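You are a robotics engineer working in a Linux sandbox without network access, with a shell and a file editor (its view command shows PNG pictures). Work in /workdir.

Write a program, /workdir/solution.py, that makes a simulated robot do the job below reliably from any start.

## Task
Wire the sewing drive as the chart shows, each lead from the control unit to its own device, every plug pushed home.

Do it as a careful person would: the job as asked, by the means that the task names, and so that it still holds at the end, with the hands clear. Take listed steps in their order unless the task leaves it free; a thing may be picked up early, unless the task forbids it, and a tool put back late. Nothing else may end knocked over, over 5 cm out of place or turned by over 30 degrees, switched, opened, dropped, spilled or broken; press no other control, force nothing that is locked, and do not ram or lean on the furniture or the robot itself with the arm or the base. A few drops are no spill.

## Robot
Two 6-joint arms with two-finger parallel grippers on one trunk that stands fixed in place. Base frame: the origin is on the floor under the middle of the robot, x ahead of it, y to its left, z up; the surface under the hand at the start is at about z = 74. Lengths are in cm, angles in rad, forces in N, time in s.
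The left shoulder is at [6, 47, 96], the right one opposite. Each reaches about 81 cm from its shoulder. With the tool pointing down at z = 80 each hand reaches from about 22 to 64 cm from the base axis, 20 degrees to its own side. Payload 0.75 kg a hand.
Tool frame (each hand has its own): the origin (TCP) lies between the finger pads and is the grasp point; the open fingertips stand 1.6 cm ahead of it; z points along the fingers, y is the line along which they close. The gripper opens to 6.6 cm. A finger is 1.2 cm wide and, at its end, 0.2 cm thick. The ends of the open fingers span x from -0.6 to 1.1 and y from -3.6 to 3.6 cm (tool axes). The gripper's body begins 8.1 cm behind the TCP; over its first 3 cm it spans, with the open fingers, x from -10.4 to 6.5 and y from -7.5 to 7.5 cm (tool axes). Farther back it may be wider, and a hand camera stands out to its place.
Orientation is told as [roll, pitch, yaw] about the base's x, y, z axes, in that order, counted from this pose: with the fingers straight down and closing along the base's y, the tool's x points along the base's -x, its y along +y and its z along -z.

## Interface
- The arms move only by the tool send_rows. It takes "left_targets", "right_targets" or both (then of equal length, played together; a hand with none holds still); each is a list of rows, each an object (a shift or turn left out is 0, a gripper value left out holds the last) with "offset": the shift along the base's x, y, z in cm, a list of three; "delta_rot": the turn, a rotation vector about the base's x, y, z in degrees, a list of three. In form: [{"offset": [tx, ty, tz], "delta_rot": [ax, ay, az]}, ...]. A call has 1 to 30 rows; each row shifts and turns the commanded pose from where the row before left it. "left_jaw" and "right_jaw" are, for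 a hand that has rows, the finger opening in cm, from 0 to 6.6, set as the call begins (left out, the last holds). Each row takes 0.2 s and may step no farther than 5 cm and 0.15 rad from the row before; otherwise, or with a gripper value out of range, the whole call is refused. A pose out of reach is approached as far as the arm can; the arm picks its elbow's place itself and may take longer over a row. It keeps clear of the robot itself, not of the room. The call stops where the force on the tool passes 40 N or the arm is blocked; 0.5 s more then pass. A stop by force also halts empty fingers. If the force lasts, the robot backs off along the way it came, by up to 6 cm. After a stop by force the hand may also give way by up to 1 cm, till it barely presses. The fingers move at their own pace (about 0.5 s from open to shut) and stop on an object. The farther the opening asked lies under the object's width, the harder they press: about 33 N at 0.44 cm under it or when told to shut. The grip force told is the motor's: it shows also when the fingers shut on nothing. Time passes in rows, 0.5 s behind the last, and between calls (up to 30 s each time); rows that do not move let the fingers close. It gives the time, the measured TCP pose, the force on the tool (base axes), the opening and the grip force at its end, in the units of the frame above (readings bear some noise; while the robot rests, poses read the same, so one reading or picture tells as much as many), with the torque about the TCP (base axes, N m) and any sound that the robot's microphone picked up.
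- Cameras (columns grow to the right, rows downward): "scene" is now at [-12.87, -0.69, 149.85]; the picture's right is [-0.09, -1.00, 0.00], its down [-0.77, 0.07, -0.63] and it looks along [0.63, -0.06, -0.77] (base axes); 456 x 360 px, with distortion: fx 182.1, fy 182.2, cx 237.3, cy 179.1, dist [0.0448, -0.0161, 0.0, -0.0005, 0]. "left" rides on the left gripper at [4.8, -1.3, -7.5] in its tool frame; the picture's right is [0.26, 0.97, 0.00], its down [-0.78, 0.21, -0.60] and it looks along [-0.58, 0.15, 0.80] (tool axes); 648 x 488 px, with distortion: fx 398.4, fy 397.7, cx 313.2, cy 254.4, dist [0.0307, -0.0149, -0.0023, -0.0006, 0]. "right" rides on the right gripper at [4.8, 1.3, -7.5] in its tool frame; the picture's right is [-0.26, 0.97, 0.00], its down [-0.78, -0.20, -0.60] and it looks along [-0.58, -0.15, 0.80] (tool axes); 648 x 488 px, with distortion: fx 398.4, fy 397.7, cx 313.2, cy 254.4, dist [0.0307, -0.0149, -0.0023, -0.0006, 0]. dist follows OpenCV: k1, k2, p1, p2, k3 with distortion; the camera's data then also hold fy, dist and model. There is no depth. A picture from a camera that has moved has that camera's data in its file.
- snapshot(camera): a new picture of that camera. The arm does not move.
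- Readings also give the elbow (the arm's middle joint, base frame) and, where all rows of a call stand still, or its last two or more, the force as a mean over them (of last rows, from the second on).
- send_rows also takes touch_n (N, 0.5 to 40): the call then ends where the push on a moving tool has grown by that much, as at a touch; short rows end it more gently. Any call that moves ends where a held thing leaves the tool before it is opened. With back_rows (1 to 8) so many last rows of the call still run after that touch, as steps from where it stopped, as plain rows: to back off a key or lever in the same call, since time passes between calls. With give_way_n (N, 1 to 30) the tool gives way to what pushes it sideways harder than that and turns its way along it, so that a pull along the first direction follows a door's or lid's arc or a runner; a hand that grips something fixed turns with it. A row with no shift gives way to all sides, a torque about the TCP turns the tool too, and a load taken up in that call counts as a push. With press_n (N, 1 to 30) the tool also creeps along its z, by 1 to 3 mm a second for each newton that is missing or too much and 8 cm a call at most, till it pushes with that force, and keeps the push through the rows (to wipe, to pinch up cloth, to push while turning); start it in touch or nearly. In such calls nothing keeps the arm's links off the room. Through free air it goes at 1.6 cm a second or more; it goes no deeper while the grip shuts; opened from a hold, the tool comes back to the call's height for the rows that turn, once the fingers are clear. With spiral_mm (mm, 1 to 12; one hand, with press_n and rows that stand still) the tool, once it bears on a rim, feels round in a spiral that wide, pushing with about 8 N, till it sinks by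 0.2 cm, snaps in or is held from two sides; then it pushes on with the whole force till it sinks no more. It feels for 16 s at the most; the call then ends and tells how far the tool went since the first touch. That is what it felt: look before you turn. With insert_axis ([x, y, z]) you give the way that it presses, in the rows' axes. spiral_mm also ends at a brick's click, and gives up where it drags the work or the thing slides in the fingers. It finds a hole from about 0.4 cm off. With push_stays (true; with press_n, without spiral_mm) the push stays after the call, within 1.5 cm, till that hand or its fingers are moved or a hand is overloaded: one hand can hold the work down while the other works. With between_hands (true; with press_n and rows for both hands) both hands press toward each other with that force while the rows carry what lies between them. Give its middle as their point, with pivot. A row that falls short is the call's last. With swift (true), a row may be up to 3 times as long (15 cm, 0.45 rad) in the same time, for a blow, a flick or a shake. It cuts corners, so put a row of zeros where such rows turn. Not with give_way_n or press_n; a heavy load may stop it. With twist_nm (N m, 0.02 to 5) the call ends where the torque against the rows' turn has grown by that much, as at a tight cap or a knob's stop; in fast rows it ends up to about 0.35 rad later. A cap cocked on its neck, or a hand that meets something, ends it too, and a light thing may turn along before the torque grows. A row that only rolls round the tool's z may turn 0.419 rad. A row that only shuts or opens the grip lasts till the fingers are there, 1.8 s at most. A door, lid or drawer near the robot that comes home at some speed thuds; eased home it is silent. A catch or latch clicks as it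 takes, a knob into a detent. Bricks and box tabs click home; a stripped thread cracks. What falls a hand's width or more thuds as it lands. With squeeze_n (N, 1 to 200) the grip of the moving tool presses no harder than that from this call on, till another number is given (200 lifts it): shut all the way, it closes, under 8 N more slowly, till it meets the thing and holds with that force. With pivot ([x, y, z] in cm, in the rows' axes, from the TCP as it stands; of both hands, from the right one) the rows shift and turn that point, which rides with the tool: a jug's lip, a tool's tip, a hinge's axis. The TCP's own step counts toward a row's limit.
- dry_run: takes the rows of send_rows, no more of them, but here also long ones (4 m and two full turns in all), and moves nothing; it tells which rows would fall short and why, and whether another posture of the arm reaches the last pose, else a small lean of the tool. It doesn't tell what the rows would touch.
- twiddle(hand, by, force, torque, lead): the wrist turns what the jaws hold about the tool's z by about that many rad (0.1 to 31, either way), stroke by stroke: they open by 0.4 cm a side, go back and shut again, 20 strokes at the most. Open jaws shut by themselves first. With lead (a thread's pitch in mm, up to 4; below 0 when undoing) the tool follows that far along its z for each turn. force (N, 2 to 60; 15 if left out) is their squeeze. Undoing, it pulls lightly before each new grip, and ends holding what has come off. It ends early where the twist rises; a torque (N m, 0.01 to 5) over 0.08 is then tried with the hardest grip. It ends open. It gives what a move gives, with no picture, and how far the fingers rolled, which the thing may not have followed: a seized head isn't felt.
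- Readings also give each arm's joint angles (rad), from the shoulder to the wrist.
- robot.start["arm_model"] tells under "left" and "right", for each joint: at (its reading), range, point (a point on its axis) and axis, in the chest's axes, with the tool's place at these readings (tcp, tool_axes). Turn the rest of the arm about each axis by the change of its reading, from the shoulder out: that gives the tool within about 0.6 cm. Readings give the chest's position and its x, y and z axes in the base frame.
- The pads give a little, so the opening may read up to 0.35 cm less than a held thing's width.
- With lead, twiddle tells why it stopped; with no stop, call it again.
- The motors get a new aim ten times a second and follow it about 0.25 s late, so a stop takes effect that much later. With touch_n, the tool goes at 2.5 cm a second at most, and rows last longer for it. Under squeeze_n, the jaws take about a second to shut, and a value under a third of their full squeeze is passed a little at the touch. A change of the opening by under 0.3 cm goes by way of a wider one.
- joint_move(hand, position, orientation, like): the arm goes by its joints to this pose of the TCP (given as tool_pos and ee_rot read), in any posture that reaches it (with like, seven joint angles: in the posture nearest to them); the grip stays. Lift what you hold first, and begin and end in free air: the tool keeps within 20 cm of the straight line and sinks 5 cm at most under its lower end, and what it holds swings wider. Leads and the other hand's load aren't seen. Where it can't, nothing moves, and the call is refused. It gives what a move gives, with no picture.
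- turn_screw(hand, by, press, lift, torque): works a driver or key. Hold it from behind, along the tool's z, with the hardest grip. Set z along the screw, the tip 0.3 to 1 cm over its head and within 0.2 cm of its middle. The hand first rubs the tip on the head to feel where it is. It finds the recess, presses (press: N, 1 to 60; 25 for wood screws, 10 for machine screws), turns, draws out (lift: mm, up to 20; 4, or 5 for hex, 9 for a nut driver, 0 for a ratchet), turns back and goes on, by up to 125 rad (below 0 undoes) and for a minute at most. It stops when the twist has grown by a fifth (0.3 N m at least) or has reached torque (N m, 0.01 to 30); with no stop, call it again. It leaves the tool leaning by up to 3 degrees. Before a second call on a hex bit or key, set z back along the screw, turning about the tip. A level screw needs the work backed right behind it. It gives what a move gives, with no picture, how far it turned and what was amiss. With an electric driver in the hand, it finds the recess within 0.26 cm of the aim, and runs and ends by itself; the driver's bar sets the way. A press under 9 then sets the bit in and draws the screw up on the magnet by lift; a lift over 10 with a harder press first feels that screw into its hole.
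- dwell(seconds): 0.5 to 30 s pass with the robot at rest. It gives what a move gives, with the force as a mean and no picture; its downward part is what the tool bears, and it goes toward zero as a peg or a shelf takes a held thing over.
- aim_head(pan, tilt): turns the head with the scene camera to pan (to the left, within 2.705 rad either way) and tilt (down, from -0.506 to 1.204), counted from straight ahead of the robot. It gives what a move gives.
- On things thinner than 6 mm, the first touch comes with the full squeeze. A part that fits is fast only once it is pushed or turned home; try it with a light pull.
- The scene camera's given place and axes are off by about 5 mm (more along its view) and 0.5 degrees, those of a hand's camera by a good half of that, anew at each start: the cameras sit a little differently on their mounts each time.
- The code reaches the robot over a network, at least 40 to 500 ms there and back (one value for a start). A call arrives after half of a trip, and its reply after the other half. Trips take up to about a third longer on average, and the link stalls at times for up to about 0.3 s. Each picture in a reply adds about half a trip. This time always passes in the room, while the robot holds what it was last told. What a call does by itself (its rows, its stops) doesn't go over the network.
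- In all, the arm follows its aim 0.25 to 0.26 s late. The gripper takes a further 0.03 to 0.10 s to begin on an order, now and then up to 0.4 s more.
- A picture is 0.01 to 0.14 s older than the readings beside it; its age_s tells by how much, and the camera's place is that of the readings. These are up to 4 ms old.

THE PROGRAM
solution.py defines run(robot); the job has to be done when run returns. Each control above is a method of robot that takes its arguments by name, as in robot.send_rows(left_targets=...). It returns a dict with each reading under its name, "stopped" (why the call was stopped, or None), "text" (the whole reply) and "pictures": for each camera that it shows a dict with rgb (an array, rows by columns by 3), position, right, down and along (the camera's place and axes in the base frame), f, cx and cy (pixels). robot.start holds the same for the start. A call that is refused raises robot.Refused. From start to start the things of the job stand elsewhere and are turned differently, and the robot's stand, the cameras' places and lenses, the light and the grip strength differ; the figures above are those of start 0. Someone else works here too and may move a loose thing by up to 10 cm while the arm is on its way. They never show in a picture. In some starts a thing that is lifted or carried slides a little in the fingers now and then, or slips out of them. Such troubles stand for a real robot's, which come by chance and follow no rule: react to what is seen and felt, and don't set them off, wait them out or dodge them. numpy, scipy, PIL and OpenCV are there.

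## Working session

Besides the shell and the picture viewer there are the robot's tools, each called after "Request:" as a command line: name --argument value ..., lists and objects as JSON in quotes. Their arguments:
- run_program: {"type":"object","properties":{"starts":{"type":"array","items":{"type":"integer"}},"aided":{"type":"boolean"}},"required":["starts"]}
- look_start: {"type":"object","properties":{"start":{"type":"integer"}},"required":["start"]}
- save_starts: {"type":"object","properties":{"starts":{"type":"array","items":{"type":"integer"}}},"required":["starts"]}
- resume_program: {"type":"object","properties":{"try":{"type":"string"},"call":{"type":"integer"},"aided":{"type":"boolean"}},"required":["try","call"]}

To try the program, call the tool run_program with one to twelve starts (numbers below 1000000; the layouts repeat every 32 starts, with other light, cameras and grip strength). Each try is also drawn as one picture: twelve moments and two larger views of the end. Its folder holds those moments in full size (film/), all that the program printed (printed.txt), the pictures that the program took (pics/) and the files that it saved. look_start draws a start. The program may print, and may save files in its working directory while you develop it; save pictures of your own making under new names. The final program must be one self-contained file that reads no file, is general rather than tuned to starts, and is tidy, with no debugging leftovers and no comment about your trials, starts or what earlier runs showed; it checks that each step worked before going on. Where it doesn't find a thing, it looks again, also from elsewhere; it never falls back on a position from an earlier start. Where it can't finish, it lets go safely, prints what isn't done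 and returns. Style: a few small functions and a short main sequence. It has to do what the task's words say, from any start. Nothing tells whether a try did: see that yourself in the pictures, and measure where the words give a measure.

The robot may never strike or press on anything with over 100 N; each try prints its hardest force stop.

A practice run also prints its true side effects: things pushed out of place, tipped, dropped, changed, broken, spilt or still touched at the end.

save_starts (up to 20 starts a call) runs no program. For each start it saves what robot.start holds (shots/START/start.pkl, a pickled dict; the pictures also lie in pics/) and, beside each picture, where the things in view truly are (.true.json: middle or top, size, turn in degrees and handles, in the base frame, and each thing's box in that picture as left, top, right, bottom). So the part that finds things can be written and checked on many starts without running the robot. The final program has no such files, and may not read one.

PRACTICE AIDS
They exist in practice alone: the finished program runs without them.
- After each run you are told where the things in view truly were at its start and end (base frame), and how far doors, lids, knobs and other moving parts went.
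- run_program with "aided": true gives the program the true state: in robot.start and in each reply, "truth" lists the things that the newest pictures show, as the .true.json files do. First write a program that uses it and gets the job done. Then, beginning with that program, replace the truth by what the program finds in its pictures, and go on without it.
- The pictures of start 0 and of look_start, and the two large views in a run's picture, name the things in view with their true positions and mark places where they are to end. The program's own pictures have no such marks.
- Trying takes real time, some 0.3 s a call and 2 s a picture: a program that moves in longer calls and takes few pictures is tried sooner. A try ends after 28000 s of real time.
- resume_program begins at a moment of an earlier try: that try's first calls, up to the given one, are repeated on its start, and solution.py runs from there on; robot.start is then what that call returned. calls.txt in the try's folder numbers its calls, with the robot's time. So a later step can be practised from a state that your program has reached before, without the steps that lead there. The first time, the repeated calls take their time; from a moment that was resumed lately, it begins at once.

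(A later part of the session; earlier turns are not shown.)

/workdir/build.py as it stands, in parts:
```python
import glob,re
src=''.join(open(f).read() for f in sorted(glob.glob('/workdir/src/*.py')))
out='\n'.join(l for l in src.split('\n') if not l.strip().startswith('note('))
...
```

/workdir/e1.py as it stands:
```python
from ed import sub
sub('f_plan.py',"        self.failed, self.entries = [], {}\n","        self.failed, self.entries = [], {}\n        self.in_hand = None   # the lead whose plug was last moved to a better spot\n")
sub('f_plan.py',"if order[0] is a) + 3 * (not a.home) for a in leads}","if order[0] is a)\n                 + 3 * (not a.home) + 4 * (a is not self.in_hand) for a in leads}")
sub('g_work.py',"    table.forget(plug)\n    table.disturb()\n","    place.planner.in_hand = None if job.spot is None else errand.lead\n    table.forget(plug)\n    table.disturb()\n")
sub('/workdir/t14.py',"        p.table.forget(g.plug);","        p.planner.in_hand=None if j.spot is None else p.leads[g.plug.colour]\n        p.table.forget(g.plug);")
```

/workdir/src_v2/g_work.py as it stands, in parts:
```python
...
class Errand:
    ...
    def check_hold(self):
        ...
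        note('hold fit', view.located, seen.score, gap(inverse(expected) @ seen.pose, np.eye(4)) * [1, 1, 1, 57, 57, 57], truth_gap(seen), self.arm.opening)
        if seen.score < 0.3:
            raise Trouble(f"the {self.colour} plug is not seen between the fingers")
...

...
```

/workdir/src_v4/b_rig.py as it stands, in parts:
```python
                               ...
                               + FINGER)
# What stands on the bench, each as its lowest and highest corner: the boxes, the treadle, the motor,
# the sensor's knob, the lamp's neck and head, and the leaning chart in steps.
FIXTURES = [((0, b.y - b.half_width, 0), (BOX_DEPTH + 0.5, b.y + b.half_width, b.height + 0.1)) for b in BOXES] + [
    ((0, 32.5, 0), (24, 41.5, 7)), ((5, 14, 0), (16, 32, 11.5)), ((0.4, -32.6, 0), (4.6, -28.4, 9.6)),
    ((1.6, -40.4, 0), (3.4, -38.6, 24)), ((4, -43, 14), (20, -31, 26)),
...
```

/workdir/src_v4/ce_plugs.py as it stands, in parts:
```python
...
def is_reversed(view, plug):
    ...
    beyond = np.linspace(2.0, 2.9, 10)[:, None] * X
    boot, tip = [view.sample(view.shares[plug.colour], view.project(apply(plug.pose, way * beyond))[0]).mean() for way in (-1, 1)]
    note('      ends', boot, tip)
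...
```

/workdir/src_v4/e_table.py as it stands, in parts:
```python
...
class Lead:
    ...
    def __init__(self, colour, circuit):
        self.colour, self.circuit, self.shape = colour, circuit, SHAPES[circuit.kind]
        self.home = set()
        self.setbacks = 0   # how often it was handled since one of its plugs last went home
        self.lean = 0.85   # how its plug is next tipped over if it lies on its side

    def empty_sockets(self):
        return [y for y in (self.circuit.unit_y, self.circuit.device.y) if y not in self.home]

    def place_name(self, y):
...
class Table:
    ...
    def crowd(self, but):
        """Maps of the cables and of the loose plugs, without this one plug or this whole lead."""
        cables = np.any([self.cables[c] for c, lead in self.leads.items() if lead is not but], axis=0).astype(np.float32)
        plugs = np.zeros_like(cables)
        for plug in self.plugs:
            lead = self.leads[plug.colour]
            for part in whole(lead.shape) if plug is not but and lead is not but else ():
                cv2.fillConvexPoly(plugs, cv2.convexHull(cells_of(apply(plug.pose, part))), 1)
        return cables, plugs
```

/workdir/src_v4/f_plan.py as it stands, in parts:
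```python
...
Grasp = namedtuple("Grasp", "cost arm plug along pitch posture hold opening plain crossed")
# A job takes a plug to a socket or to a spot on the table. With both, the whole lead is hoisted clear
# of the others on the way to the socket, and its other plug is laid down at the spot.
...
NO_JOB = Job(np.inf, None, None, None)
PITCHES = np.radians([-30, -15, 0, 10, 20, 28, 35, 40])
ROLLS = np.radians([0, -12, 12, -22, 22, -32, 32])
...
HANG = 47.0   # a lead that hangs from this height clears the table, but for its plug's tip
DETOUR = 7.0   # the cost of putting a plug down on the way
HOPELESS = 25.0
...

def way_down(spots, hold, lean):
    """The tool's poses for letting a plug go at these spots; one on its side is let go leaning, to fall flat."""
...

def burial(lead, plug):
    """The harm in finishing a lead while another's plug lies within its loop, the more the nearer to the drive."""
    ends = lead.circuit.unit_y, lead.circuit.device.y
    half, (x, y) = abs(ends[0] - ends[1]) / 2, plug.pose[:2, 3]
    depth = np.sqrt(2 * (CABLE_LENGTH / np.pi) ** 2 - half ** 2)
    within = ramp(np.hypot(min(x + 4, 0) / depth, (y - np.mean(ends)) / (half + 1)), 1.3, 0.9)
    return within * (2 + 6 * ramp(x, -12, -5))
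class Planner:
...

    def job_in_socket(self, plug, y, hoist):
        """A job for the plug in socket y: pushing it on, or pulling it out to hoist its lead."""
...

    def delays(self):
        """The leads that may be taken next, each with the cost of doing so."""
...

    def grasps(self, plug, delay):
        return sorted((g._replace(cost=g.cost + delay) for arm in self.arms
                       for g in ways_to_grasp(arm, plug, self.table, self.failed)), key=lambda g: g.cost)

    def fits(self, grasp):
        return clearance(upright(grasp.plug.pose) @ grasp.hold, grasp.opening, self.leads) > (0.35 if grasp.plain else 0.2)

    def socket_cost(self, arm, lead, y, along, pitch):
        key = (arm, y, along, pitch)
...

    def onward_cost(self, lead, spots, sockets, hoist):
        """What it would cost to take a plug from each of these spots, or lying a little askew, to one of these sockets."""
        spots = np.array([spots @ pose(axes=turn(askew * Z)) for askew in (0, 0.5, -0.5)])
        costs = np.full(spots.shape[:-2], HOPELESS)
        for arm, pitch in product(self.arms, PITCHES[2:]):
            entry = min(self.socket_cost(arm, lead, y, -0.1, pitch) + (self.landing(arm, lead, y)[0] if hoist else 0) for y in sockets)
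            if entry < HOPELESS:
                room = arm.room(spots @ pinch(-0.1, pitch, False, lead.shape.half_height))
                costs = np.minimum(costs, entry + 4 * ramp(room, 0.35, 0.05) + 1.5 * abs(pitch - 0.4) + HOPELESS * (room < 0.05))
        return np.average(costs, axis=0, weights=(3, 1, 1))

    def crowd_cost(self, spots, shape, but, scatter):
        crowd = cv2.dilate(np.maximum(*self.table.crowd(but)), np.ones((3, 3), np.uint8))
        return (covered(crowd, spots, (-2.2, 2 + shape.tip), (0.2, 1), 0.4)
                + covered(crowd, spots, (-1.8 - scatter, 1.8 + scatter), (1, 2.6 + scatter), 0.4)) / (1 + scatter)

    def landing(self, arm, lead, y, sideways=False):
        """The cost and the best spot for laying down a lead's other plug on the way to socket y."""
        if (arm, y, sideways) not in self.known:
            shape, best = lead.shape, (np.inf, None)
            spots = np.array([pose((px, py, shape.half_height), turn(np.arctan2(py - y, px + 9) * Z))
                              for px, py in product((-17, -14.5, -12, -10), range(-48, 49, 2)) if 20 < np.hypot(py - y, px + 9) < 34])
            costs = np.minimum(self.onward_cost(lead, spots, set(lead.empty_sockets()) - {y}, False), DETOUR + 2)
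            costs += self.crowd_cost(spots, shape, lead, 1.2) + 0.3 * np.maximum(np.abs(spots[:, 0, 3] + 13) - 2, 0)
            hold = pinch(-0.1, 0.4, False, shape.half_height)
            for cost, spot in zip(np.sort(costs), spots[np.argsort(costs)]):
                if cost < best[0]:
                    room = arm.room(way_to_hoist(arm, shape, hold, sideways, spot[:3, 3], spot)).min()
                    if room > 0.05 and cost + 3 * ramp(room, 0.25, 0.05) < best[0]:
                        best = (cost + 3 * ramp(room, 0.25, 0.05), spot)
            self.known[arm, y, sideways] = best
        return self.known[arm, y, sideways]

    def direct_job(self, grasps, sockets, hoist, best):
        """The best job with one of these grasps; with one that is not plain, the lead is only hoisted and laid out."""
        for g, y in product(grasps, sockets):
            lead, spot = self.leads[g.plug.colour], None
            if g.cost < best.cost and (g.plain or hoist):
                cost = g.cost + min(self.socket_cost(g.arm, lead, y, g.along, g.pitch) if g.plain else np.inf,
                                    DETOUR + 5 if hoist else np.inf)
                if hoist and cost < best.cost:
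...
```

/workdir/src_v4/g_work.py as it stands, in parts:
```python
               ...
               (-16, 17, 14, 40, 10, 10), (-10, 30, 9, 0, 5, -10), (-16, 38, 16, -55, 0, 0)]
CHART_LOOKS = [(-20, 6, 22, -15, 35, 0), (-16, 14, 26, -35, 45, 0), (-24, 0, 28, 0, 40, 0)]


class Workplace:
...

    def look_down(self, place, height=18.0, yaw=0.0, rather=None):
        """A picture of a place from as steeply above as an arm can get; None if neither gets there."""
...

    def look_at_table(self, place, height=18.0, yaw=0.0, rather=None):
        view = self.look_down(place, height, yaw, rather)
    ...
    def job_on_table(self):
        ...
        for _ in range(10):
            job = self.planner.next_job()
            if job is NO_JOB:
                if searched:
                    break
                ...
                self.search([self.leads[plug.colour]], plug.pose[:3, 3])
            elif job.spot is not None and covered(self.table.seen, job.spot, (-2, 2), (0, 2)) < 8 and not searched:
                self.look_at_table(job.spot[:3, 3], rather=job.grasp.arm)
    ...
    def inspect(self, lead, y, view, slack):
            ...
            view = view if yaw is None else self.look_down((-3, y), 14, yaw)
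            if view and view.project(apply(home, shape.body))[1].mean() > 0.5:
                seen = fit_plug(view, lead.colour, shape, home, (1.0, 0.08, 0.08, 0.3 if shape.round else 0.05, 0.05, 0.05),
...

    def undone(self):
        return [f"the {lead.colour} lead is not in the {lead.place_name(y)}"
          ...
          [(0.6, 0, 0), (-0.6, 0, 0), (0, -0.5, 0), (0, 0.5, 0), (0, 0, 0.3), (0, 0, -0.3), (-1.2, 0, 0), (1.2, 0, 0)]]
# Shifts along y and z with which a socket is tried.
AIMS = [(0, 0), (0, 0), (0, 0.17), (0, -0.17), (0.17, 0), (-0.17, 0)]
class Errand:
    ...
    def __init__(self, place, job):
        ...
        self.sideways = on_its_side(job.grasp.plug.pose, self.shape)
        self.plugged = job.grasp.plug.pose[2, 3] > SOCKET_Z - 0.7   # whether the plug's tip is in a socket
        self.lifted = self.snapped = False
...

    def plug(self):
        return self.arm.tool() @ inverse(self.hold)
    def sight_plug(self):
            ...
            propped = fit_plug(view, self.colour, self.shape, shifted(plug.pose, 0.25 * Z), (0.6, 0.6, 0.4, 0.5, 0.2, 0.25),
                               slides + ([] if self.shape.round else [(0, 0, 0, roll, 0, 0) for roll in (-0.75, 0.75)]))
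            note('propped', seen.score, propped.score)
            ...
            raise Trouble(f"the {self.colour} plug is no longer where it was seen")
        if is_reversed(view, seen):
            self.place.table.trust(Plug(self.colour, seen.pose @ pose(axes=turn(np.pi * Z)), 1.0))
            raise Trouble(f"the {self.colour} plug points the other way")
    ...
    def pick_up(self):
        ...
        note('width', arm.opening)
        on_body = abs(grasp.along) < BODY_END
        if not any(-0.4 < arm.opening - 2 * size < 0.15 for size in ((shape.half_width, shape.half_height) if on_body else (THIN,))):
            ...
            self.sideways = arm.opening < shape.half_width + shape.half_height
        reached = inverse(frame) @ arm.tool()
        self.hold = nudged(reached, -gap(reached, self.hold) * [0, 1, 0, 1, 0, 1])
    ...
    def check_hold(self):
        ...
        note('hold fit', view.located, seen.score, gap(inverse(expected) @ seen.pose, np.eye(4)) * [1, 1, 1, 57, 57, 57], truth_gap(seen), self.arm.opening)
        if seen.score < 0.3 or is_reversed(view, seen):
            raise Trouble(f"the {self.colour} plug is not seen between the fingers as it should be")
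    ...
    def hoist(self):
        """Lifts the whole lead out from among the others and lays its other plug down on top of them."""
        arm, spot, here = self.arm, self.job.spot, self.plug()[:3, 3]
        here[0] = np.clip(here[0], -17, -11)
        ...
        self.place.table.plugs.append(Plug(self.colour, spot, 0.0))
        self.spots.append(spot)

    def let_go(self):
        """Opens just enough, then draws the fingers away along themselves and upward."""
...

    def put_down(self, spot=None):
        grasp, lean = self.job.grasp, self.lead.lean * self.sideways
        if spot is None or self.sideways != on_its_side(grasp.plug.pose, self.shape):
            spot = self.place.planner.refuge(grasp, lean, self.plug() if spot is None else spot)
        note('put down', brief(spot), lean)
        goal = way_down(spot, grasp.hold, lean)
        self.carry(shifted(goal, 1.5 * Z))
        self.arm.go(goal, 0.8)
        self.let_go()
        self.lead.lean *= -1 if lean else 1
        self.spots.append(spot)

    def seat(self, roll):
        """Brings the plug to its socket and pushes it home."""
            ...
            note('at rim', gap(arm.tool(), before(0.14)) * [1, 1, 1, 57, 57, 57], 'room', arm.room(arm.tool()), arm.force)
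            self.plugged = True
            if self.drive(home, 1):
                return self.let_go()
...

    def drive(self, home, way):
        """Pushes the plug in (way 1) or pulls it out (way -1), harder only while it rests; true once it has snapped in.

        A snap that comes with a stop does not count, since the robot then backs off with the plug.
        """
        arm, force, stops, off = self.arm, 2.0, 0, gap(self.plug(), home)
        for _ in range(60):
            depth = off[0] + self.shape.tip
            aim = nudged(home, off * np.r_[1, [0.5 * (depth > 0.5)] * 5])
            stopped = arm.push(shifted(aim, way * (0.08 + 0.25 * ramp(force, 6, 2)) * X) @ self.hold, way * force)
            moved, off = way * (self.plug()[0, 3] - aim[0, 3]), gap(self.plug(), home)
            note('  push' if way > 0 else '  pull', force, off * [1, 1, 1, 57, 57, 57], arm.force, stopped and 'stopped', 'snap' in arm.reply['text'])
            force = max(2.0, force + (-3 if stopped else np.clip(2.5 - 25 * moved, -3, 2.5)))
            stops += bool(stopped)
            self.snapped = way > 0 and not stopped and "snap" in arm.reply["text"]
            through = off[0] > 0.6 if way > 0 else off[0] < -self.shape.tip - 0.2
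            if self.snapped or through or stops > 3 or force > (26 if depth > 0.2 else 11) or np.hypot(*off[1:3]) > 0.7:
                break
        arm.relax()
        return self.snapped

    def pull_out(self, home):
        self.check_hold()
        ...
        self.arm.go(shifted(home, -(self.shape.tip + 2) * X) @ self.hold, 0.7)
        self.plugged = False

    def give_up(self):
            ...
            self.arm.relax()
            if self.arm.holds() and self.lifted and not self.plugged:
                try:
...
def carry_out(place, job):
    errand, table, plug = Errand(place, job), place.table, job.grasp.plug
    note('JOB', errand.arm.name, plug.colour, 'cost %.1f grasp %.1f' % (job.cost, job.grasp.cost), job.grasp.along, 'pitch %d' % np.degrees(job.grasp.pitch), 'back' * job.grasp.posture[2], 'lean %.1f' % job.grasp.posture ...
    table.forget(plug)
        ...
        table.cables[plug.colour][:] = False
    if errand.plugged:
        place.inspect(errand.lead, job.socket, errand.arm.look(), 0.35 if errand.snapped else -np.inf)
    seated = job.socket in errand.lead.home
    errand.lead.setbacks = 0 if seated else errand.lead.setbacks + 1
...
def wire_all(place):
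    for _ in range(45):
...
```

```bash
cd /workdir && cat > e40.py <<'E'
from ed import sub
import re
def between(f,a,b,new):
    s=open('/workdir/src/'+f).read();i=s.index(a);j=s.index(b,i) if b else len(s)
    open('/workdir/src/'+f,'w').write(s[:i]+new+s[j:])

# fixtures
sub('b_rig.py','''# What stands on the bench, each as its lowest and highest corner: the boxes, the treadle, the motor,
# the sensor's knob, the lamp's neck and head, and the leaning chart in steps.
FIXTURES = [((0, b.y - b.half_width, 0), (BOX_DEPTH + 0.5, b.y + b.half_width, b.height + 0.1)) for b in BOXES] + [
''','''# What stands on the bench, each as its lowest and highest corner: the boxes with a margin at their brows,
# the treadle, the motor, the sensor's knob, the lamp's neck and head, and the leaning chart in steps.
FIXTURES = [((x, b.y - b.half_width, z), (BOX_DEPTH + 0.5, b.y + b.half_width, b.height + 0.1))
            for b in BOXES for x, z in ((0, 0), (-0.5, b.height - 0.6))] + [
''')
between('ce_plugs.py','    boot, tip = [view.sample',None,'''    pixels, shown = view.project(apply(plug.pose, [-beyond, beyond]))
    boot, tip = view.sample(view.shares[plug.colour], pixels).mean(1)
    note('      ends', boot, tip, shown[0].mean())
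    return shown[0].mean() > 0.7 and tip > boot + 0.6

''')
sub('e_table.py',"        self.lean = 0.85   # how its plug is next tipped over if it lies on its side\n","        self.landings = []   # where its other plug was laid down after hoisting it\n")
sub('e_table.py','''    def empty_sockets(self):
        return [y for y in (self.circuit.unit_y, self.circuit.device.y) if y not in self.home]
''','''    def empty_sockets(self):
        return [y for y in self.sockets if y not in self.home]
''')
sub('e_table.py',"        self.home = set()\n","        self.sockets, self.home = (circuit.unit_y, circuit.device.y), set()\n")
sub('e_table.py','''        """Maps of the cables and of the loose plugs, without this one plug or this whole lead."""
        cables = np.any([self.cables[c] for c, lead in self.leads.items() if lead is not but], axis=0).astype(np.float32)
''','''        """Maps of the cables and of the loose plugs, without this one plug or this whole lead.

        A finished lead counts more, since its loop stands above the table and can be pulled out.
        """
        cables = np.max([self.cables[c] * np.float32(1 if lead.empty_sockets() else 1.5)
                         for c, lead in self.leads.items() if lead is not but], axis=0)
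''')

# planner
between('f_plan.py','# A job takes a plug','PITCHES =','''# A job takes a plug to a socket or to a spot on the table. With a landing, the whole lead is first
# hoisted clear of the others, and its other plug is laid down there.
Job = namedtuple("Job", "cost grasp socket spot landing")
NO_JOB = Job(np.inf, None, None, None, None)
''')
between('f_plan.py','def way_down(','def burial','''def way_down(spots, hold):
    """The tool's poses for letting a plug go at these spots."""
    return spots @ pose(0.3 * Z) @ hold


def way_to_hoist(arm, shape, hold, sideways, start, landing):
    """Three poses of the tool: a held plug's lead hangs over start, it hangs beyond the landing, its other plug lies there.

    A flat plug comes to lie flat if the held one's broad way lies across the landing.
    """
    facing = np.arctan2(landing[1, 0], landing[0, 0]) + np.pi / 2 * sideways
    yaws = [facing + np.pi, facing] + ([0, 0.5, -0.5, 1, -1] if shape.round else [])
    places = np.array([start, apply(landing, (BODY_END + shape.tip + TOW) * X), apply(landing, -TRAIL * X)])
    places[:, 2] = HANG + shape.tip, HANG + shape.tip, 27
    leans = np.array([[tool_pose((0, 0, 0), yaw, pitch) for pitch in np.radians(range(20, 96, 15))] for yaw in yaws])
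    tools = np.array([pose(place) @ leans for place in places]) @ pose(-apply(inverse(hold), -5 * X))
    room = np.minimum(arm.room(tools), 0.25)
    best = room.max(2).min(0).argmax()
    return tools[range(3), best, room[:, best].argmax(1)]


def landings_around(x, y, shape):
    """Where a lead's other plug can be laid down while the held one goes to this place."""
    spots = np.array([pose((px, py, shape.half_height), turn((np.arctan2(py - y, px - x) + askew) * Z))
                      for px, py, askew in product((-21, -19, -17, -14.5, -12, -10), range(-48, 49, 2), (0, 0.5, -0.5))
                      if 20 < np.hypot(px - x, py - y) < 34])
    ahead, behind_ = (spots[:, 0, 3] + length * spots[:, 0, 0] for length in (BODY_END + shape.tip + TOW, -TRAIL))
    return spots[(np.maximum(ahead, behind_) < -5) & (np.minimum(ahead, behind_) > TABLE_EDGE_X + 2)]


''')
sub('f_plan.py',"DETOUR = 7.0 ","TOW, TRAIL = 8.0, 24.0   # how far its other plug is towed when it is laid down, and how far behind the hand\nDETOUR = 7.0 ")
sub('f_plan.py','''    ends = lead.circuit.unit_y, lead.circuit.device.y
    half, (x, y) = abs(ends[0] - ends[1]) / 2, plug.pose[:2, 3]''','''    half, (x, y) = np.ptp(lead.sockets) / 2, plug.pose[:2, 3]''')
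sub('f_plan.py',"(y - np.mean(ends))","(y - np.mean(lead.sockets))")
between('f_plan.py','    def job_in_socket','    def delays','''    def job_in_socket(self, plug, sockets, hoist):
        """A job for a plug that sticks in a socket: pushing it on, or pulling it out to hoist its lead."""
        self.known = {}
        return self.direct_job(self.grasps(plug, 0), sockets, hoist, NO_JOB)

''')
between('f_plan.py','    def grasps(self','    def fits','''    def grasps(self, plug, delay):
        """The cheapest first. Turning a plug off its side twists the cable, unless the lead's other end is free."""
        lead = self.leads[plug.colour]
        delay += HOPELESS * len(lead.home) * on_its_side(plug.pose, lead.shape)
        return sorted((g._replace(cost=g.cost + delay) for arm in self.arms
                       for g in ways_to_grasp(arm, plug, self.table, self.failed)), key=lambda g: g.cost)

''')
between('f_plan.py','    def onward_cost',None,'''    def onward_cost(self, lead, spots, sockets, hoist):
        """What it would cost to take a plug from each of these spots, or lying a little askew, to one of these sockets."""
        spots = np.array([spots @ pose(axes=turn(askew * Z)) for askew in (0, 0.5, -0.5)])
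        costs = np.full(spots.shape[:-2], HOPELESS)
        for arm, pitch in product(self.arms, PITCHES[2:]):
            entry = min(self.socket_cost(arm, lead, y, along, pitch) + ALONGS[along] for y in sockets for along in (-0.1, -0.55))
            if hoist and entry < HOPELESS:
                entry = min(self.socket_cost(arm, lead, y, -0.55, pitch) + self.landing_on_the_way(arm, lead, y)[0] for y in sockets)
            if entry < HOPELESS:
                room = arm.room(spots @ pinch(-0.1, pitch, False, lead.shape.half_height))
                costs = np.minimum(costs, entry + 4 * ramp(room, 0.35, 0.05) + 1.5 * abs(pitch - 0.4) + HOPELESS * (room < 0.05))
        return np.average(costs, axis=0, weights=(3, 1, 1))

    def crowd_cost(self, spots, shape, but, scatter):
        """What lies under and next to a plug that comes down at each of these spots, give or take the scatter."""
        crowd = cv2.GaussianBlur(np.maximum(*self.table.crowd(but)), (0, 0), sigmaX=1.6 * scatter / CELL, sigmaY=scatter / CELL)
        area = covered(crowd, spots, (-2.2, 2 + shape.tip), (0.2, 1), 0.4) + covered(crowd, spots, (-1.8, 1.8), (1, 2.6), 0.4)
        return area * (1.5 if shape.round else 2.0)

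    def best_landing(self, arm, lead, spots, costs, sideways):
        """The cheapest of these landings that the arm can serve, with its cost; ones that were used before cost more."""
        shape, best = lead.shape, (np.inf, None)
        costs = costs + self.crowd_cost(spots, shape, lead, 1.6) + 0.2 * np.maximum(np.abs(spots[:, 0, 3] + 14) - 3, 0)
        costs += sum(3 * ramp(np.linalg.norm(spots[:, :3, 3] - old[:3, 3], axis=1), 10, 4) for old in lead.landings)
        hold = pinch(-0.1, 0.4, False, shape.half_height)
        for cost, spot in zip(np.sort(costs), spots[np.argsort(costs)]):
            if cost < best[0]:
                room = arm.room(way_to_hoist(arm, shape, hold, sideways, spot[:3, 3], spot)).min()
                if room > 0.05 and cost + 3 * ramp(room, 0.25, 0.05) < best[0]:
                    best = (cost + 3 * ramp(room, 0.25, 0.05), spot)
        return best

    def landing_on_the_way(self, arm, lead, y):
        """The cost and the landing for a lead on the way to socket y; best on the side of its other socket."""
        if (arm, y) not in self.known:
            spots, other = landings_around(-9, y, lead.shape), sum(lead.sockets) - y
            costs = np.minimum(self.onward_cost(lead, spots, [other], False), DETOUR + (2 if lead.shape.round else 7))
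            self.known[arm, y] = self.best_landing(arm, lead, spots, costs + 1.5 * ((spots[:, 1, 3] - y) * (other - y) < 0), False)
        return self.known[arm, y]

    def landing_behind(self, grasp, spot):
        """The cost and the landing for a lead whose held plug is put down at this spot."""
        lead = self.leads[grasp.plug.colour]
        spots = landings_around(*spot[:2, 3], lead.shape)
        return self.best_landing(grasp.arm, lead, spots, 1 + spots[:, :3, 0] @ spot[:3, 0], on_its_side(grasp.plug.pose, lead.shape))

    def direct_job(self, grasps, sockets, hoist, best):
        for g, y in product(grasps, sockets):
            lead, landing = self.leads[g.plug.colour], None
            if g.cost < best.cost and g.plain:
                cost = g.cost + self.socket_cost(g.arm, lead, y, g.along, g.pitch)
                if hoist and cost < best.cost:
                    extra, landing = self.landing_on_the_way(g.arm, lead, y)
                    cost += extra
                if cost < best.cost and self.fits(g):
                    best = Job(cost, g, y, None, landing)
        return best

    def spots_for(self, plug, ys, hoist):
        """Level poses on the table, and what each costs as a stop on this plug's way to a socket."""
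        lead = self.leads[plug.colour]
        spots = np.array([pose((x, y, lead.shape.half_height), turn(yaw * Z))
                          for x, y, yaw in product(np.arange(-18, -8, 1.5), ys, np.arange(12) * np.pi / 6)])
        cost = self.onward_cost(lead, spots, lead.empty_sockets(), not lead.home)
        cost += self.crowd_cost(spots, lead.shape, lead if hoist else plug, 0.4)
        if not hoist:
            ends = [p.pose for p in self.table.loose(lead) if p is not plug] + [shifted(home_pose(y), -5 * X) for y in lead.home]
            cable = spots[:, :3, 3] - (ends + [plug.pose @ pose(-15 * X)])[0][:3, 3]
            cost += (1 + 3 * len(lead.home)) * np.maximum(np.linalg.norm(cable, axis=1) - CABLE_LENGTH + 5, 0)
            cost += 1.5 * (1 - (spots[:, :3, 0] * unit(cable)).sum(1))
        return spots, cost + 0.03 * np.linalg.norm(spots[:, :3, 3] - plug.pose[:3, 3], axis=1)

    def best_spot(self, grasp, spots, costs, limit):
        """The cheapest spot under the limit at which a plug can be let go, with its cost."""
        tools = way_down(spots, grasp.hold)
        costs = costs + 2 * HOPELESS * ramp(grasp.arm.room(tools), 0.15, 0.0)
        for k in np.argsort(costs)[:80]:
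            if costs[k] < limit and clearance(tools[k], 3, self.leads) > 0.35:
                return costs[k], spots[k]
        return np.inf, None

    def staging_job(self, grasps, best):
        """A job that takes a plug to where the other arm or another grasp can go on with it."""
        postures = {}
        for g in grasps:
            if g.cost + DETOUR < best.cost and g.posture not in postures and self.fits(g):
                postures[g.posture] = g
        if postures:
            plug, lead = grasps[0].plug, self.leads[grasps[0].plug.colour]
            spots, costs = self.spots_for(plug, self.arms[0].base()[1, 3] + np.arange(-24, 25, 2), not lead.home)
        for g in postures.values():
            cost, spot = self.best_spot(g, spots, g.cost + costs + DETOUR + 2 * lead.setbacks, best.cost)
            extra, landing = (0, None) if lead.home or spot is None else self.landing_behind(g, spot)
            if cost + extra / 2 < best.cost:
                best = Job(cost + extra / 2, g, None, spot, landing)
        return best

    def refuge(self, grasp, held):
        """A spot near a held plug at which it can be let go."""
        spots, costs = self.spots_for(grasp.plug._replace(pose=held), np.clip(held[1, 3], -38, 38) + np.arange(-10, 11, 2), False)
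        spot = self.best_spot(grasp, spots, costs, np.inf)[1]
        return spots[costs.argmin()] if spot is None else spot


''')

# work
between('g_work.py','    def look_down(','    def look_at_table','''    def look_down(self, place, height=18.0, yaw=0.0, rather=None, asides=(0, 4, 8, 14)):
        """A picture of a place from as steeply above as an arm can get; None if neither gets there."""
        def awkwardness(option):
            arm, pitch, aside = option
            return pitch + 0.04 * aside + 0.3 * (arm is not (rather or self.arms[int(place[1] < arm.base()[1, 3])]))

        for arm, pitch, aside in sorted(product(self.arms, np.radians([-22, -12, 0, 12, 22]), asides), key=awkwardness):
            goal = tool_pose((0, 0, height), yaw, pitch)
            camera = goal @ arm.mount()
            ray = camera[:3, 2] - 0.12 * camera[:3, 1]
            goal = shifted(goal, np.r_[place[:2], 0] - camera[:3, 3] + ray * camera[2, 3] / ray[2] + aside * arm.side * Y)
            if arm.room(goal) > 0.03 and clearance(goal, OPEN, self.leads) > 1:
                self.travel(arm, goal, OPEN)
                return arm.look()
        return None

''')
between('g_work.py',"            elif job.spot is not None and covered(","    def undone",'''            elif unseen and not searched:
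                self.look_at_table(unseen[0][:3, 3], rather=job.grasp.arm)
            else:
                break
        return job

    def choose_job(self):
        """First a plug that is ajar; a lead whose second plug can't be got at is begun afresh."""
        job, self.ajar = self.planner.job_in_socket(self.ajar[0], self.ajar[1:], False) if self.ajar else NO_JOB, None
        if job is not NO_JOB:
            return job
        job = self.job_on_table()
        for lead in self.planner.begun():
            if job.cost + 3 * lead.setbacks > HOPELESS:
                y = lead.home.pop()
                afresh = self.planner.job_in_socket(Plug(lead.colour, home_pose(y), 1.0), lead.sockets, True)
                if afresh is not NO_JOB:
                    return afresh
                lead.home.add(y)
        return job

    def inspect(self, lead, y, view, slack):
        """Notes whether a socket's plug is home within this slack, ajar or missing; in doubt it looks again."""
        home, shape, found, outs = home_pose(y), lead.shape, [], []
        for yaw in (None, 0.0, 0.5 * np.sign(y + 0.1), -0.3 * np.sign(y + 0.1)):
            view = view if yaw is None else self.look_down((-1, y), 14, yaw, asides=(0, 4))
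            if view and len(found) < 2 and view.project(apply(home, shape.body))[1].mean() > 0.8:
                seen = fit_plug(view, lead.colour, shape, home, (1.0, 0.08, 0.08, 0.3 if shape.round else 0.05, 0.05, 0.05),
                                [(-out, 0, 0, 0, 0, 0) for out in np.arange(0, shape.tip, 0.6)])
                note('home fit', lead.colour, y, seen.score, gap(seen.pose, home) * [1, 1, 1, 57, 57, 57], truth_gap(seen))
                if seen.score > 0.3 and np.linalg.norm(gap(seen.pose, home)[1:3]) < 0.5:
                    found.append(seen)
                    outs.append(home[0, 3] - seen.pose[0, 3])
            if len(found) > 1 or (found and outs[0] < 0.6 * slack):
                break
        if found and np.mean(outs) < slack:
            lead.home.add(y)
        else:
            lead.home.discard(y)
            self.ajar = (found[-1], y) if found else None
        return view

    def all_still_home(self):
        view = None
        for y, lead in sorted((y, lead) for lead in self.leads.values() for y in lead.home):
            view = self.inspect(lead, y, view, SLACK + 0.1 * self.doubted.count(y))
            if y not in lead.home:
                self.doubted.append(y)
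                return False
        return True

''')
sub('g_work.py',"if view and len(found) < 2 and view","if view and view")
sub('g_work.py','''            job = self.planner.next_job()
            if job is NO_JOB:''','''            job = self.planner.next_job()
            unseen = [T for T in (job.spot, job.landing) if T is not None and covered(self.table.seen, T, (-2, 2), (0, 2)) < 8]
            if job is NO_JOB:''')
sub('g_work.py',"(-24, 0, 28, 0, 40, 0)]\n","(-24, 0, 28, 0, 40, 0)]\nSLACK = 0.28   # a plug that looks farther out of its socket than this has not latched\n")
between('g_work.py',"        self.plugged = job.grasp.plug.pose[2, 3]","    def plug(self)",'''        _, y, z = job.grasp.plug.pose[:3, 3]
        # The socket in which the plug's tip sticks, if any.
        self.socket = min(self.lead.sockets, key=lambda s: abs(s - y)) if z > SOCKET_Z - 0.7 else None
        self.lifted = self.latched = False
        self.spots = []   # where plugs were laid down

    def perform(self):
        job = self.job
        self.pick_up()
        if self.socket is None:
            self.draw_out()
        else:
            self.check_hold()
            if job.landing is None and self.drive(home_pose(self.socket), 1):
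                return self.let_go()
            self.pull_out(home_pose(self.socket))
        self.lifted = True
        if job.landing is not None:
            self.hoist()
        if job.socket is None:
            return self.put_down(job.spot)
        way = not self.sideways and way_into(self.arm, self.lead, job.socket, self.hold, self.place.leads, 0.0)
        self.seat(way[1]) if way else self.put_down()

''')
sub('g_work.py','''                               slides + ([] if self.shape.round else [(0, 0, 0, roll, 0, 0) for roll in (-0.75, 0.75)]))''','''                               slides + TILTS[:2 if self.shape.round else 4])''')
sub('g_work.py',"# Shifts along y and z","TILTS = [(0, 0, 0.4, 0, 0.45, 0), (0, 0, 0.4, 0, -0.45, 0), (0, 0, 0, 0.75, 0, 0), (0, 0, 0, -0.75, 0, 0)]\n# Shifts along y and z")
sub('g_work.py',"        if is_reversed(view, seen):\n            self.place.table.trust","        if self.socket is None and is_reversed(view, seen):\n            self.place.table.trust")
between('g_work.py',"        on_body = abs(grasp.along)","        reached = inverse",'''        if abs(grasp.along) > BODY_END:
            least, most = 2 * THIN - 0.4, 2 * THIN + 0.15
        else:
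            least, most = 2 * shape.half_height - 0.4, 2 * shape.half_width + (0.15 if shape.round else 0.4)
            self.sideways = not shape.round and not -0.35 < arm.opening - 2 * shape.half_width < 0.1
        if not least < arm.opening < most:
            raise Trouble(f"the fingers did not close on the {self.colour} plug alone")
''')
sub('g_work.py',"        if seen.score < 0.3 or is_reversed(view, seen):","        if seen.score < 0.3:")
sub('g_work.py','''        arm, spot, here = self.arm, self.job.spot, self.plug()[:3, 3]''','''        arm, spot, here = self.arm, self.job.landing, self.plug()[:3, 3]''')
sub('g_work.py',"        self.spots.append(spot)\n\n    def let_go","        self.lead.landings.append(spot)\n        self.spots.append(spot)\n\n    def let_go")
between('g_work.py',"    def put_down(","    def seat(",'''    def put_down(self, spot=None):
        spot = self.place.planner.refuge(self.job.grasp, self.plug()) if spot is None else spot
        note('put down', brief(spot))
        goal = way_down(spot, self.job.grasp.hold)
        self.carry(shifted(goal, 1.5 * Z))
        self.arm.go(goal, 0.8)
        self.let_go()
        self.spots.append(spot)

''')
sub('g_work.py',"            self.plugged = True\n","            self.socket = y\n")
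between('g_work.py',"    def drive(","    def pull_out",'''    def drive(self, home, way):
        """Pushes the plug in (way 1) or pulls it out (way -1), harder only while it rests.

        True once it has snapped in or stands firm at its full depth. A stop undoes that, since the robot then backs off.
        """
        arm, force, stops, off = self.arm, 2.0, 0, gap(self.plug(), home)
        for _ in range(60):
            depth = off[0] + self.shape.tip
            aim = nudged(home, off * np.r_[1, [0.5 * (depth > 0.5)] * 5])
            stopped = arm.push(shifted(aim, way * (0.08 + 0.25 * ramp(force, 6, 2)) * X) @ self.hold, way * force)
            moved, off = way * (self.plug()[0, 3] - aim[0, 3]), gap(self.plug(), home)
            note('  push' if way > 0 else '  pull', force, off * [1, 1, 1, 57, 57, 57], arm.force, stopped and 'stopped', 'snap' in arm.reply['text'])
            self.latched = way > 0 and not stopped and ("snap" in arm.reply["text"] or (force > 13 and -0.15 < off[0] < 0.25))
            force = max(2.0, force + (-3 if stopped else np.clip(2.5 - 25 * moved, -3, 2.5)))
            stops += bool(stopped)
            through = off[0] > 0.6 if way > 0 else off[0] < -self.shape.tip - 0.2
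            if self.latched or through or stops > 1 or force > (24 if depth > 0.2 else 11) or np.hypot(*off[1:3]) > 0.7:
                break
        arm.relax()
        return self.latched

''')
sub('g_work.py',"        self.plugged = False\n","        self.socket = None\n")
sub('g_work.py',"self.lifted and not self.plugged:","self.lifted and self.socket is None:")
sub('g_work.py',"'spot', job.spot is not None and brief(job.spot), 'to'","'spot', job.spot is not None and brief(job.spot), 'landing', job.landing is not None and brief(job.landing), 'to'")
sub('g_work.py','''    if errand.plugged:
        place.inspect(errand.lead, job.socket, errand.arm.look(), 0.35 if errand.snapped else -np.inf)
    seated = job.socket in errand.lead.home
    errand.lead.setbacks = 0 if seated else errand.lead.setbacks + 1
''','''    if errand.socket is not None:
        place.inspect(errand.lead, errand.socket, errand.arm.look(), SLACK + 0.05 if errand.latched else -np.inf)
    seated = errand.socket in errand.lead.home
    errand.lead.setbacks = 0 if seated else errand.lead.setbacks + 1 + 3 * errand.sideways * len(errand.lead.home)
''')
sub('g_work.py',"range(45)","range(60)")
E
python e40.py && python build.py && cat land.py && cat t23.py
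```

```text
1639 lines, longest 133
import sys,re,glob,numpy as np
TIP={'y':3,'g':3,'w':.95,'r':.9,'b':1.3}
rows=[]
for d in sorted(glob.glob('/workdir/runs/%s*'%sys.argv[1])):
    prev=None
    for l in open(d+'/out.txt'):
        if ' JOB ' in l:
            c=l.split()[3][0];m=re.search(r'(?:landing|spot) \((\S+) (\S+) \S+ yaw (\S+)\)',l[l.index('landing'):] if 'landing' in l else l);spot=m and np.array(m.groups(),float);on=False;arm=l.split()[2][0]
        if ' hoist ' in l: hy=float(re.findall(r'yaw (-?\d+)',l)[-1])+180
        pl=[np.array(p,float) for p in re.findall(c+r'\((\S+) (\S+) (\S+) y(\S+) t(\d+)\)',l)] if 'PEEK' in l and 'PEEK end' not in l else []
        if 'PEEK up' in l and len(pl)==2:
            lo,hi=sorted(pl,key=lambda p:p[2]);hang=(lo[2],lo[4])
        elif 'PEEK up' in l: hang=(np.nan,np.nan)
        if 'PEEK on' in l: on=True;first=min(pl,key=lambda p:p[2]) if pl else None
        if 'HOME' in l and on and first is not None and first[2]<5:
            on=False;h=np.radians(spot[2]);u=np.array([np.cos(h),np.sin(h)]);v=np.array([-u[1],u[0]])
            last=min(pl,key=lambda p:np.linalg.norm(p[:2]-first[:2]))
            e=[(p[:2]-spot[:2])@w+(1-TIP[c])/2*(w is u) for p in (first,last) for w in (u,v)]
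            dy=[(p[3]-spot[2]+90)%180-90 for p in (first,last)]
            face=(hy-spot[2])%360
            if prev is None or np.abs(spot-prev).max()>3: print(d[-2:],l.split()[0],arm,c,'face %3d'%face,'hang z %.0f t%.0f'%hang,'on %5.1f %5.1f yaw %3d z %.1f | end %5.1f %5.1f yaw %3d z %.1f t%d'%(*e[:2],dy[0],first[2],*e[2:],dy[1],last[2],last[4]))
            prev=spot
from shots import *
import gzip
L=load_lib();L.note=lambda *a:None
for run in ('019_start0','019_start4','019_start7'):
    d=folder(run);ck=sorted(glob.glob(d+'ck_*.pkl'),key=lambda f:int(f.split('_')[-1][:-4]))[0]
    p=pickle.load(gzip.open(ck,'rb'));p.table.plugs=[]
    for c in p.table.cables.values(): c[:]=False
    for lead in p.leads.values():
        out=[]
        for arm in p.arms:
            for y in lead.empty_sockets():
              for side in (False,True)[:2-lead.shape.round]:
                p.planner.known={}
                sc=min(p.planner.socket_cost(arm,lead,y,-0.1,pi) for pi in L.PITCHES[2:])
                if sc>20: continue
                c,spot=p.planner.landing(arm,lead,y,side)
                if spot is None: out.append('%s %.0f none'%(arm.name[0],y));continue
                hold=L.pinch(-0.1,0.4,False,0.75)
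                w=L.way_to_hoist(arm,lead.shape,hold,side,spot[:3,3],spot)
                path=np.array(L.line(w[1],w[2],1.5));q=arm.joints_for(path)
                out.append('%s %.0f%s %.1f+%.1f r%.2f dq%.2f'%(arm.name[0],y,'s'*side,sc,c,arm.room(path).min(),np.abs(np.diff(q,axis=0)).max()))
        print(run[-1],lead.colour,' | '.join(out))
```

```bash
cd /workdir && cat > t21.py <<'E'
from shots import *
import gzip
L=load_lib();L.note=lambda *a:None
brief=lambda T:'(%.1f %.1f y%d)'%(*T[:2,3],np.degrees(np.arctan2(T[1,0],T[0,0])))
def load(run,k=0):
    d=folder(run);ck=sorted(glob.glob(d+'ck_*.pkl'),key=lambda f:int(f.split('_')[-1][:-4]))[k]
    p=pickle.load(gzip.open(ck,'rb'));[l.__dict__.update(sockets=(l.circuit.unit_y,l.circuit.device.y),landings=getattr(l,'landings',[])) for l in p.leads.values()];return p
def draw(p,c,pts):
    cv2.polylines(p.table.cables[c].view(np.uint8),[L.cells_of(np.array(pts))],False,1,3)
if __name__=='__main__':
  for run in sys.argv[1:]:
    p=load(run);print(run,"base",p.arms[0].base()[:3,3])
    for k in range(18):
        t=time.time();j=p.planner.next_job()
        if j is L.NO_JOB: print('none',p.undone());break
        g=j.grasp;lead=p.leads[g.plug.colour]
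        print('  %.0fs'%(time.time()-t),g.arm.name[0],g.plug.colour,'%.1f g%.1f'%(j.cost,g.cost),'a%.1f p%d'%(g.along,np.degrees(g.pitch)),brief(g.plug.pose),*(['spot',brief(j.spot)] if j.spot is not None else ['to',j.socket]),*(['land',brief(j.landing)] if j.landing is not None else []))
        p.table.forget(g.plug);p.table.cables[g.plug.colour][:]=False;p.planner.in_hand=lead
        if j.socket is not None: lead.home.add(j.socket)
        if j.landing is not None: p.table.lose(lead);p.table.plugs.append(L.Plug(lead.colour,j.landing,1.0));lead.landings.append(j.landing)
        if j.spot is not None: p.table.plugs.append(L.Plug(lead.colour,j.spot,1.0))
        if not lead.empty_sockets():
            h=np.ptp(lead.sockets)/2;dp=np.sqrt(2*(42/np.pi)**2-h*h);a=np.linspace(0,np.pi,30)
            draw(p,lead.colour,np.c_[-4-dp*np.sin(a),np.mean(lead.sockets)+h*np.cos(a)])
E
(python t21.py 021_start0 021_start3 > o1.txt &  python t21.py 021_start7 021_start9 > o2.txt; wait); cat o1.txt o2.txt
```

```text
021_start0 base [-48.6    6.99 -74.04]
  2s r white 13.9 g12.9 a-0.1 p10 (-9.9 0.2 y50) to -39.5 land (-17.0 -8.0 y104)
  0s r white 0.3 g0.3 a-0.1 p10 (-17.0 -8.0 y104) to -8.4
  5s r blue 13.0 g4.1 a-0.1 p28 (-5.4 12.0 y-120) spot (-12.0 5.0 y150) land (-19.0 -14.0 y-81)
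  1s r blue 1.1 g0.9 a-0.6 p0 (-19.0 -14.0 y-81) to -20.0 land (-17.0 6.0 y107)
  0s r blue 0.1 g0.1 a-0.1 p20 (-17.0 6.0 y107) to 0.0
  10s r yellow 15.8 g4.1 a-0.1 p28 (-7.5 -29.1 y-100) spot (-13.5 5.0 y-30) land (-10.0 -26.0 y-83)
  1s l yellow 2.2 g0.1 a-0.1 p20 (-13.5 5.0 y-30) to 37.0 land (-17.0 10.0 y-106)
  0s l yellow 1.6 g0.1 a-0.1 p28 (-17.0 10.0 y-106) to 8.4
  5s l green 15.4 g5.0 a-0.1 p20 (-19.3 44.3 y100) spot (-18.0 13.0 y90) land (-14.5 46.0 y112)
  2s r green 2.4 g1.0 a-0.1 p20 (-18.0 13.0 y90) to -30.5 land (-17.0 2.0 y103)
  0s r green 0.1 g0.1 a-0.1 p20 (-17.0 2.0 y103) to -4.2
  2s r red 17.3 g4.1 a-0.1 p28 (-22.0 -23.2 y119) spot (-16.5 3.0 y-59) land (-21.0 -24.0 y-99)
  1s l red 3.4 g0.1 a-0.1 p20 (-16.5 3.0 y-59) to 22.5 land (-17.0 4.0 y-84)
  0s r red 3.1 g1.7 a-0.1 p20 (-17.0 4.0 y-84) to 4.2
none []
021_start3 base [-51.82   1.98 -74.21]
  8s l blue 16.1 g4.3 a-0.1 p35 (-7.9 18.9 y-109) spot (-10.5 -2.0 y0) land (-21.0 30.0 y108)
  1s r blue 2.9 g0.4 a-0.1 p40 (-10.5 -2.0 y0) to 0.0 land (-12.0 -30.0 y-95)
  0s r blue 0.3 g0.3 a-0.1 p10 (-12.0 -30.0 y-95) to -20.0
  9s r yellow 15.6 g4.1 a-0.1 p20 (-6.4 -33.4 y-100) spot (-10.5 6.0 y-90) land (-12.0 -26.0 y-64)
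  2s l yellow 2.2 g0.1 a-0.1 p20 (-10.5 6.0 y-90) to 37.0 land (-12.0 10.0 y-96)
  0s l yellow 1.5 g0.3 a-0.1 p35 (-12.0 10.0 y-96) to 8.4
  2s r white 4.9 g4.1 a-0.1 p20 (-20.4 7.5 y119) to -8.4 land (-12.0 -30.0 y-69)
  0s r white 0.7 g0.1 a-0.1 p28 (-12.0 -30.0 y-69) to -39.5
  4s l green 14.3 g5.0 a-0.1 p40 (-12.4 41.9 y109) to -4.2 land (-21.0 12.0 y97)
  0s r green 0.5 g0.1 a-0.1 p28 (-21.0 12.0 y97) to -30.5
  4s r red 16.2 g4.1 a-0.1 p28 (-20.1 -19.5 y100) spot (-18.0 6.0 y0) land (-21.0 -26.0 y-95)
  1s l red 3.2 g0.4 a-0.1 p40 (-18.0 6.0 y0) to 4.2 land (-10.0 26.0 y92)
  0s l red 0.3 g0.3 a-0.1 p10 (-10.0 26.0 y92) to 22.5
none []
021_start7 base [-47.75  -2.63 -74.37]
  5s l blue 18.7 g5.0 a-0.1 p40 (-7.6 22.7 y-60) spot (-9.0 -6.6 y0) land (-17.0 14.0 y111)
  2s r blue 5.9 g0.9 a-0.1 p10 (-9.0 -6.6 y0) to -20.0 land (-12.0 -46.0 y-67)
  0s r blue 3.3 g0.4 a-0.1 p40 (-12.0 -46.0 y-67) to 0.0
  9s r yellow 14.3 g4.2 a-0.1 p20 (-4.8 -26.4 y-50) spot (-9.0 -4.6 y-30) land (-21.0 -36.0 y-82)
  1s l yellow 1.0 g0.1 a-0.1 p20 (-9.0 -4.6 y-30) to 37.0 land (-10.0 14.0 y-92)
  0s l yellow 0.1 g0.1 a-0.1 p20 (-10.0 14.0 y-92) to 8.4
  2s r white 5.2 g4.1 a-0.1 p28 (-17.1 5.3 y100) to -39.5 land (-12.0 -10.0 y95)
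  0s r white 0.2 g0.1 a-0.1 p28 (-12.0 -10.0 y95) to -8.4
  4s r red 13.1 g4.1 a-0.1 p20 (-19.9 -17.2 y119) spot (-18.0 1.4 y59) land (-19.0 -32.0 y-91)
  1s l red 1.2 g0.3 a-0.1 p10 (-18.0 1.4 y59) to 22.5 land (-17.0 4.0 y-113)
  0s l red 0.1 g0.1 a-0.1 p20 (-17.0 4.0 y-113) to 4.2
  9s l green 16.4 g4.1 a-0.1 p20 (-14.8 42.5 y80) spot (-18.0 1.4 y90) land (-19.0 34.0 y91)
  2s r green 2.6 g0.1 a-0.1 p20 (-18.0 1.4 y90) to -4.2 land (-17.0 -36.0 y-75)
  0s r green 0.5 g0.1 a-0.1 p20 (-17.0 -36.0 y-75) to -30.5
none []
021_start9 base [-46.05  12.04 -73.98]
  5s l blue 24.2 g16.0 a-0.1 p20 (-8.5 20.4 y-80) spot (-16.5 12.0 y-30) land (-17.0 38.0 y119)
  3s r blue 13.0 g12.8 a-0.6 p0 (-16.5 12.0 y-30) to -20.0 land (-17.0 6.0 y107)
  0s r blue 0.1 g0.1 a-0.1 p20 (-17.0 6.0 y107) to 0.0
  6s r yellow 21.1 g8.7 a-0.1 p40 (-6.3 -26.2 y-60) spot (-9.0 22.0 y29) land (-19.0 4.0 y-119)
  3s l yellow 7.9 g4.6 a-0.1 p35 (-19.0 4.0 y-119) to 8.4 land (-12.0 40.0 y66)
  0s l yellow 0.3 g0.1 a-0.1 p20 (-12.0 40.0 y66) to 37.0
  1s r white 7.4 g6.6 a-0.1 p20 (-9.0 4.7 y70) to -8.4 land (-12.0 -34.0 y-96)
  0s r white 0.6 g0.1 a-0.1 p20 (-12.0 -34.0 y-96) to -39.5
  5s r red 19.9 g4.3 a-0.1 p10 (-13.2 -7.5 y70) spot (-15.0 6.0 y-59) land (-21.0 -20.0 y-102)
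  1s l red 6.1 g0.1 a-0.1 p20 (-15.0 6.0 y-59) to 22.5 land (-21.0 6.0 y-97)
  0s r red 2.1 g2.1 a-0.1 p20 (-21.0 6.0 y-97) to 4.2
  2s l green 14.3 g4.6 a-0.1 p0 (-18.0 27.8 y130) spot (-10.5 16.0 y59) land (-17.0 42.0 y104)
  1s r green 1.3 g0.1 a-0.1 p20 (-10.5 16.0 y59) to -4.2 land (-17.0 -36.0 y-104)
  0s r green 0.6 g0.1 a-0.1 p20 (-17.0 -36.0 y-104) to -30.5
none []
```

```bash
cd /workdir && sed -i 's/if prev is None or np.abs(spot-prev).max()>3: print/if 1: print/' land.py && (python land.py 021; python land.py 020) | grep -E " (r|b) face" | cut -c1-110
```

```text
t0 229 r b face   1 hang z 6 t16 on  -5.2  -2.5 yaw  21 z 0.7 | end  -5.4  -2.3 yaw  13 z 0.7 t90
t0 314 r r face 180 hang z 7 t11 on  -8.8  -3.0 yaw  -2 z 0.7 | end  -8.7   0.1 yaw  18 z 0.7 t90
t0 469 l r face 180 hang z 12 t32 on -14.8  -2.4 yaw -19 z 0.7 | end -15.4   0.6 yaw -32 z 1.0 t92
t0 557 l r face 180 hang z 10 t34 on  -9.8  -1.7 yaw  25 z 0.7 | end -10.1  -1.5 yaw  42 z 0.7 t90
t1 91 l r face 359 hang z 7 t10 on  -2.6   0.1 yaw  16 z 1.1 | end  -2.6   0.1 yaw  16 z 1.1 t74
t1 693 r b face 180 hang z 7 t13 on  -2.2  -1.8 yaw  26 z 0.7 | end  -3.7  -0.5 yaw -80 z 0.7 t90
10 178 r b face   1 hang z 6 t10 on  -2.2  -0.6 yaw  -2 z 0.7 | end  -2.2   1.5 yaw -12 z 0.7 t90
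10 531 l r face 180 hang z 8 t15 on  -5.0  -3.0 yaw -21 z 1.0 | end  -5.5  -3.9 yaw -38 z 0.7 t90
t3 108 r b face 180 hang z 8 t16 on  -5.8   0.4 yaw -11 z 1.0 | end  -5.4  -1.4 yaw   5 z 0.7 t90
t4 125 l r face 359 hang z 8 t12 on  -7.4  -0.6 yaw  -2 z 0.7 | end  -8.1  -0.7 yaw  -1 z 0.7 t90
t4 434 l b face 180 hang z 6 t0 on   2.8   1.6 yaw  -9 z 1.5 | end   3.4   2.0 yaw -41 z 1.0 t85
t6 363 r b face   1 hang z 6 t4 on  -5.3   1.0 yaw  -8 z 0.7 | end  -5.4   3.2 yaw  -5 z 0.7 t90
t6 489 l r face 180 hang z 7 t9 on  -2.2   2.1 yaw   7 z 0.8 | end  -3.0   2.4 yaw -13 z 0.7 t90
t7 82 l b face 180 hang z 5 t13 on   3.2  -3.3 yaw -10 z 1.0 | end   3.2  -3.3 yaw -10 z 1.0 t75
t7 267 r b face 180 hang z 9 t44 on -13.6   1.0 yaw -47 z 1.0 | end -14.0   0.8 yaw -47 z 1.2 t90
t9 300 r b face   1 hang z 7 t15 on  -7.8   0.8 yaw -73 z 1.3 | end  -7.8   0.8 yaw -73 z 1.3 t94
t9 379 r b face   1 hang z 7 t43 on  -8.6   1.0 yaw -70 z 1.0 | end  -8.6   1.0 yaw -70 z 1.0 t90
t9 498 r b face 359 hang z 8 t39 on -14.1   8.2 yaw  88 z 1.5 | end -13.7   8.3 yaw  38 z 1.6 t68
t9 626 r b face   1 hang z 8 t36 on  -6.4  -0.7 yaw -84 z 1.7 | end  -6.5  -0.7 yaw -73 z 1.6 t68
t9 747 r b face   1 hang z 9 t23 on  -7.8   2.3 yaw -66 z 1.3 | end  -7.8   2.3 yaw -66 z 1.3 t83
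t9 809 r b face   1 hang z 9 t46 on  -6.8   1.3 yaw  40 z 1.4 | end  -5.9   0.8 yaw  83 z 1.6 t90
t9 911 r b face   1 hang z 8 t40 on  -7.4  -0.8 yaw -66 z 1.4 | end  -7.9  -1.0 yaw  82 z 1.4 t90
t9 984 r b face   1 hang z 8 t37 on  -6.1   0.2 yaw -69 z 1.4 | end  -5.6   0.5 yaw -68 z 1.3 t99
t9 1032 r b face   1 hang z 8 t39 on  -9.4   3.7 yaw -39 z 1.2 | end  -9.5   3.7 yaw -48 z 1.2 t90
t9 1127 r b face   1 hang z 8 t23 on  -6.4   1.0 yaw -70 z 1.6 | end  -6.3   1.0 yaw -68 z 1.4 t90
t9 1180 r b face   1 hang z 8 t25 on  -7.1  -3.6 yaw  69 z 1.7 | end  -6.4  -4.8 yaw -42 z 1.0 t90
t9 1259 r b face   1 hang z 8 t24 on  -6.3   0.8 yaw -69 z 1.5 | end  -6.3   0.8 yaw -71 z 1.4 t91
t9 1310 r b face   1 hang z 8 t31 on  -6.8   1.2 yaw -47 z 1.8 | end  -6.9   1.7 yaw -69 z 1.2 t91
```

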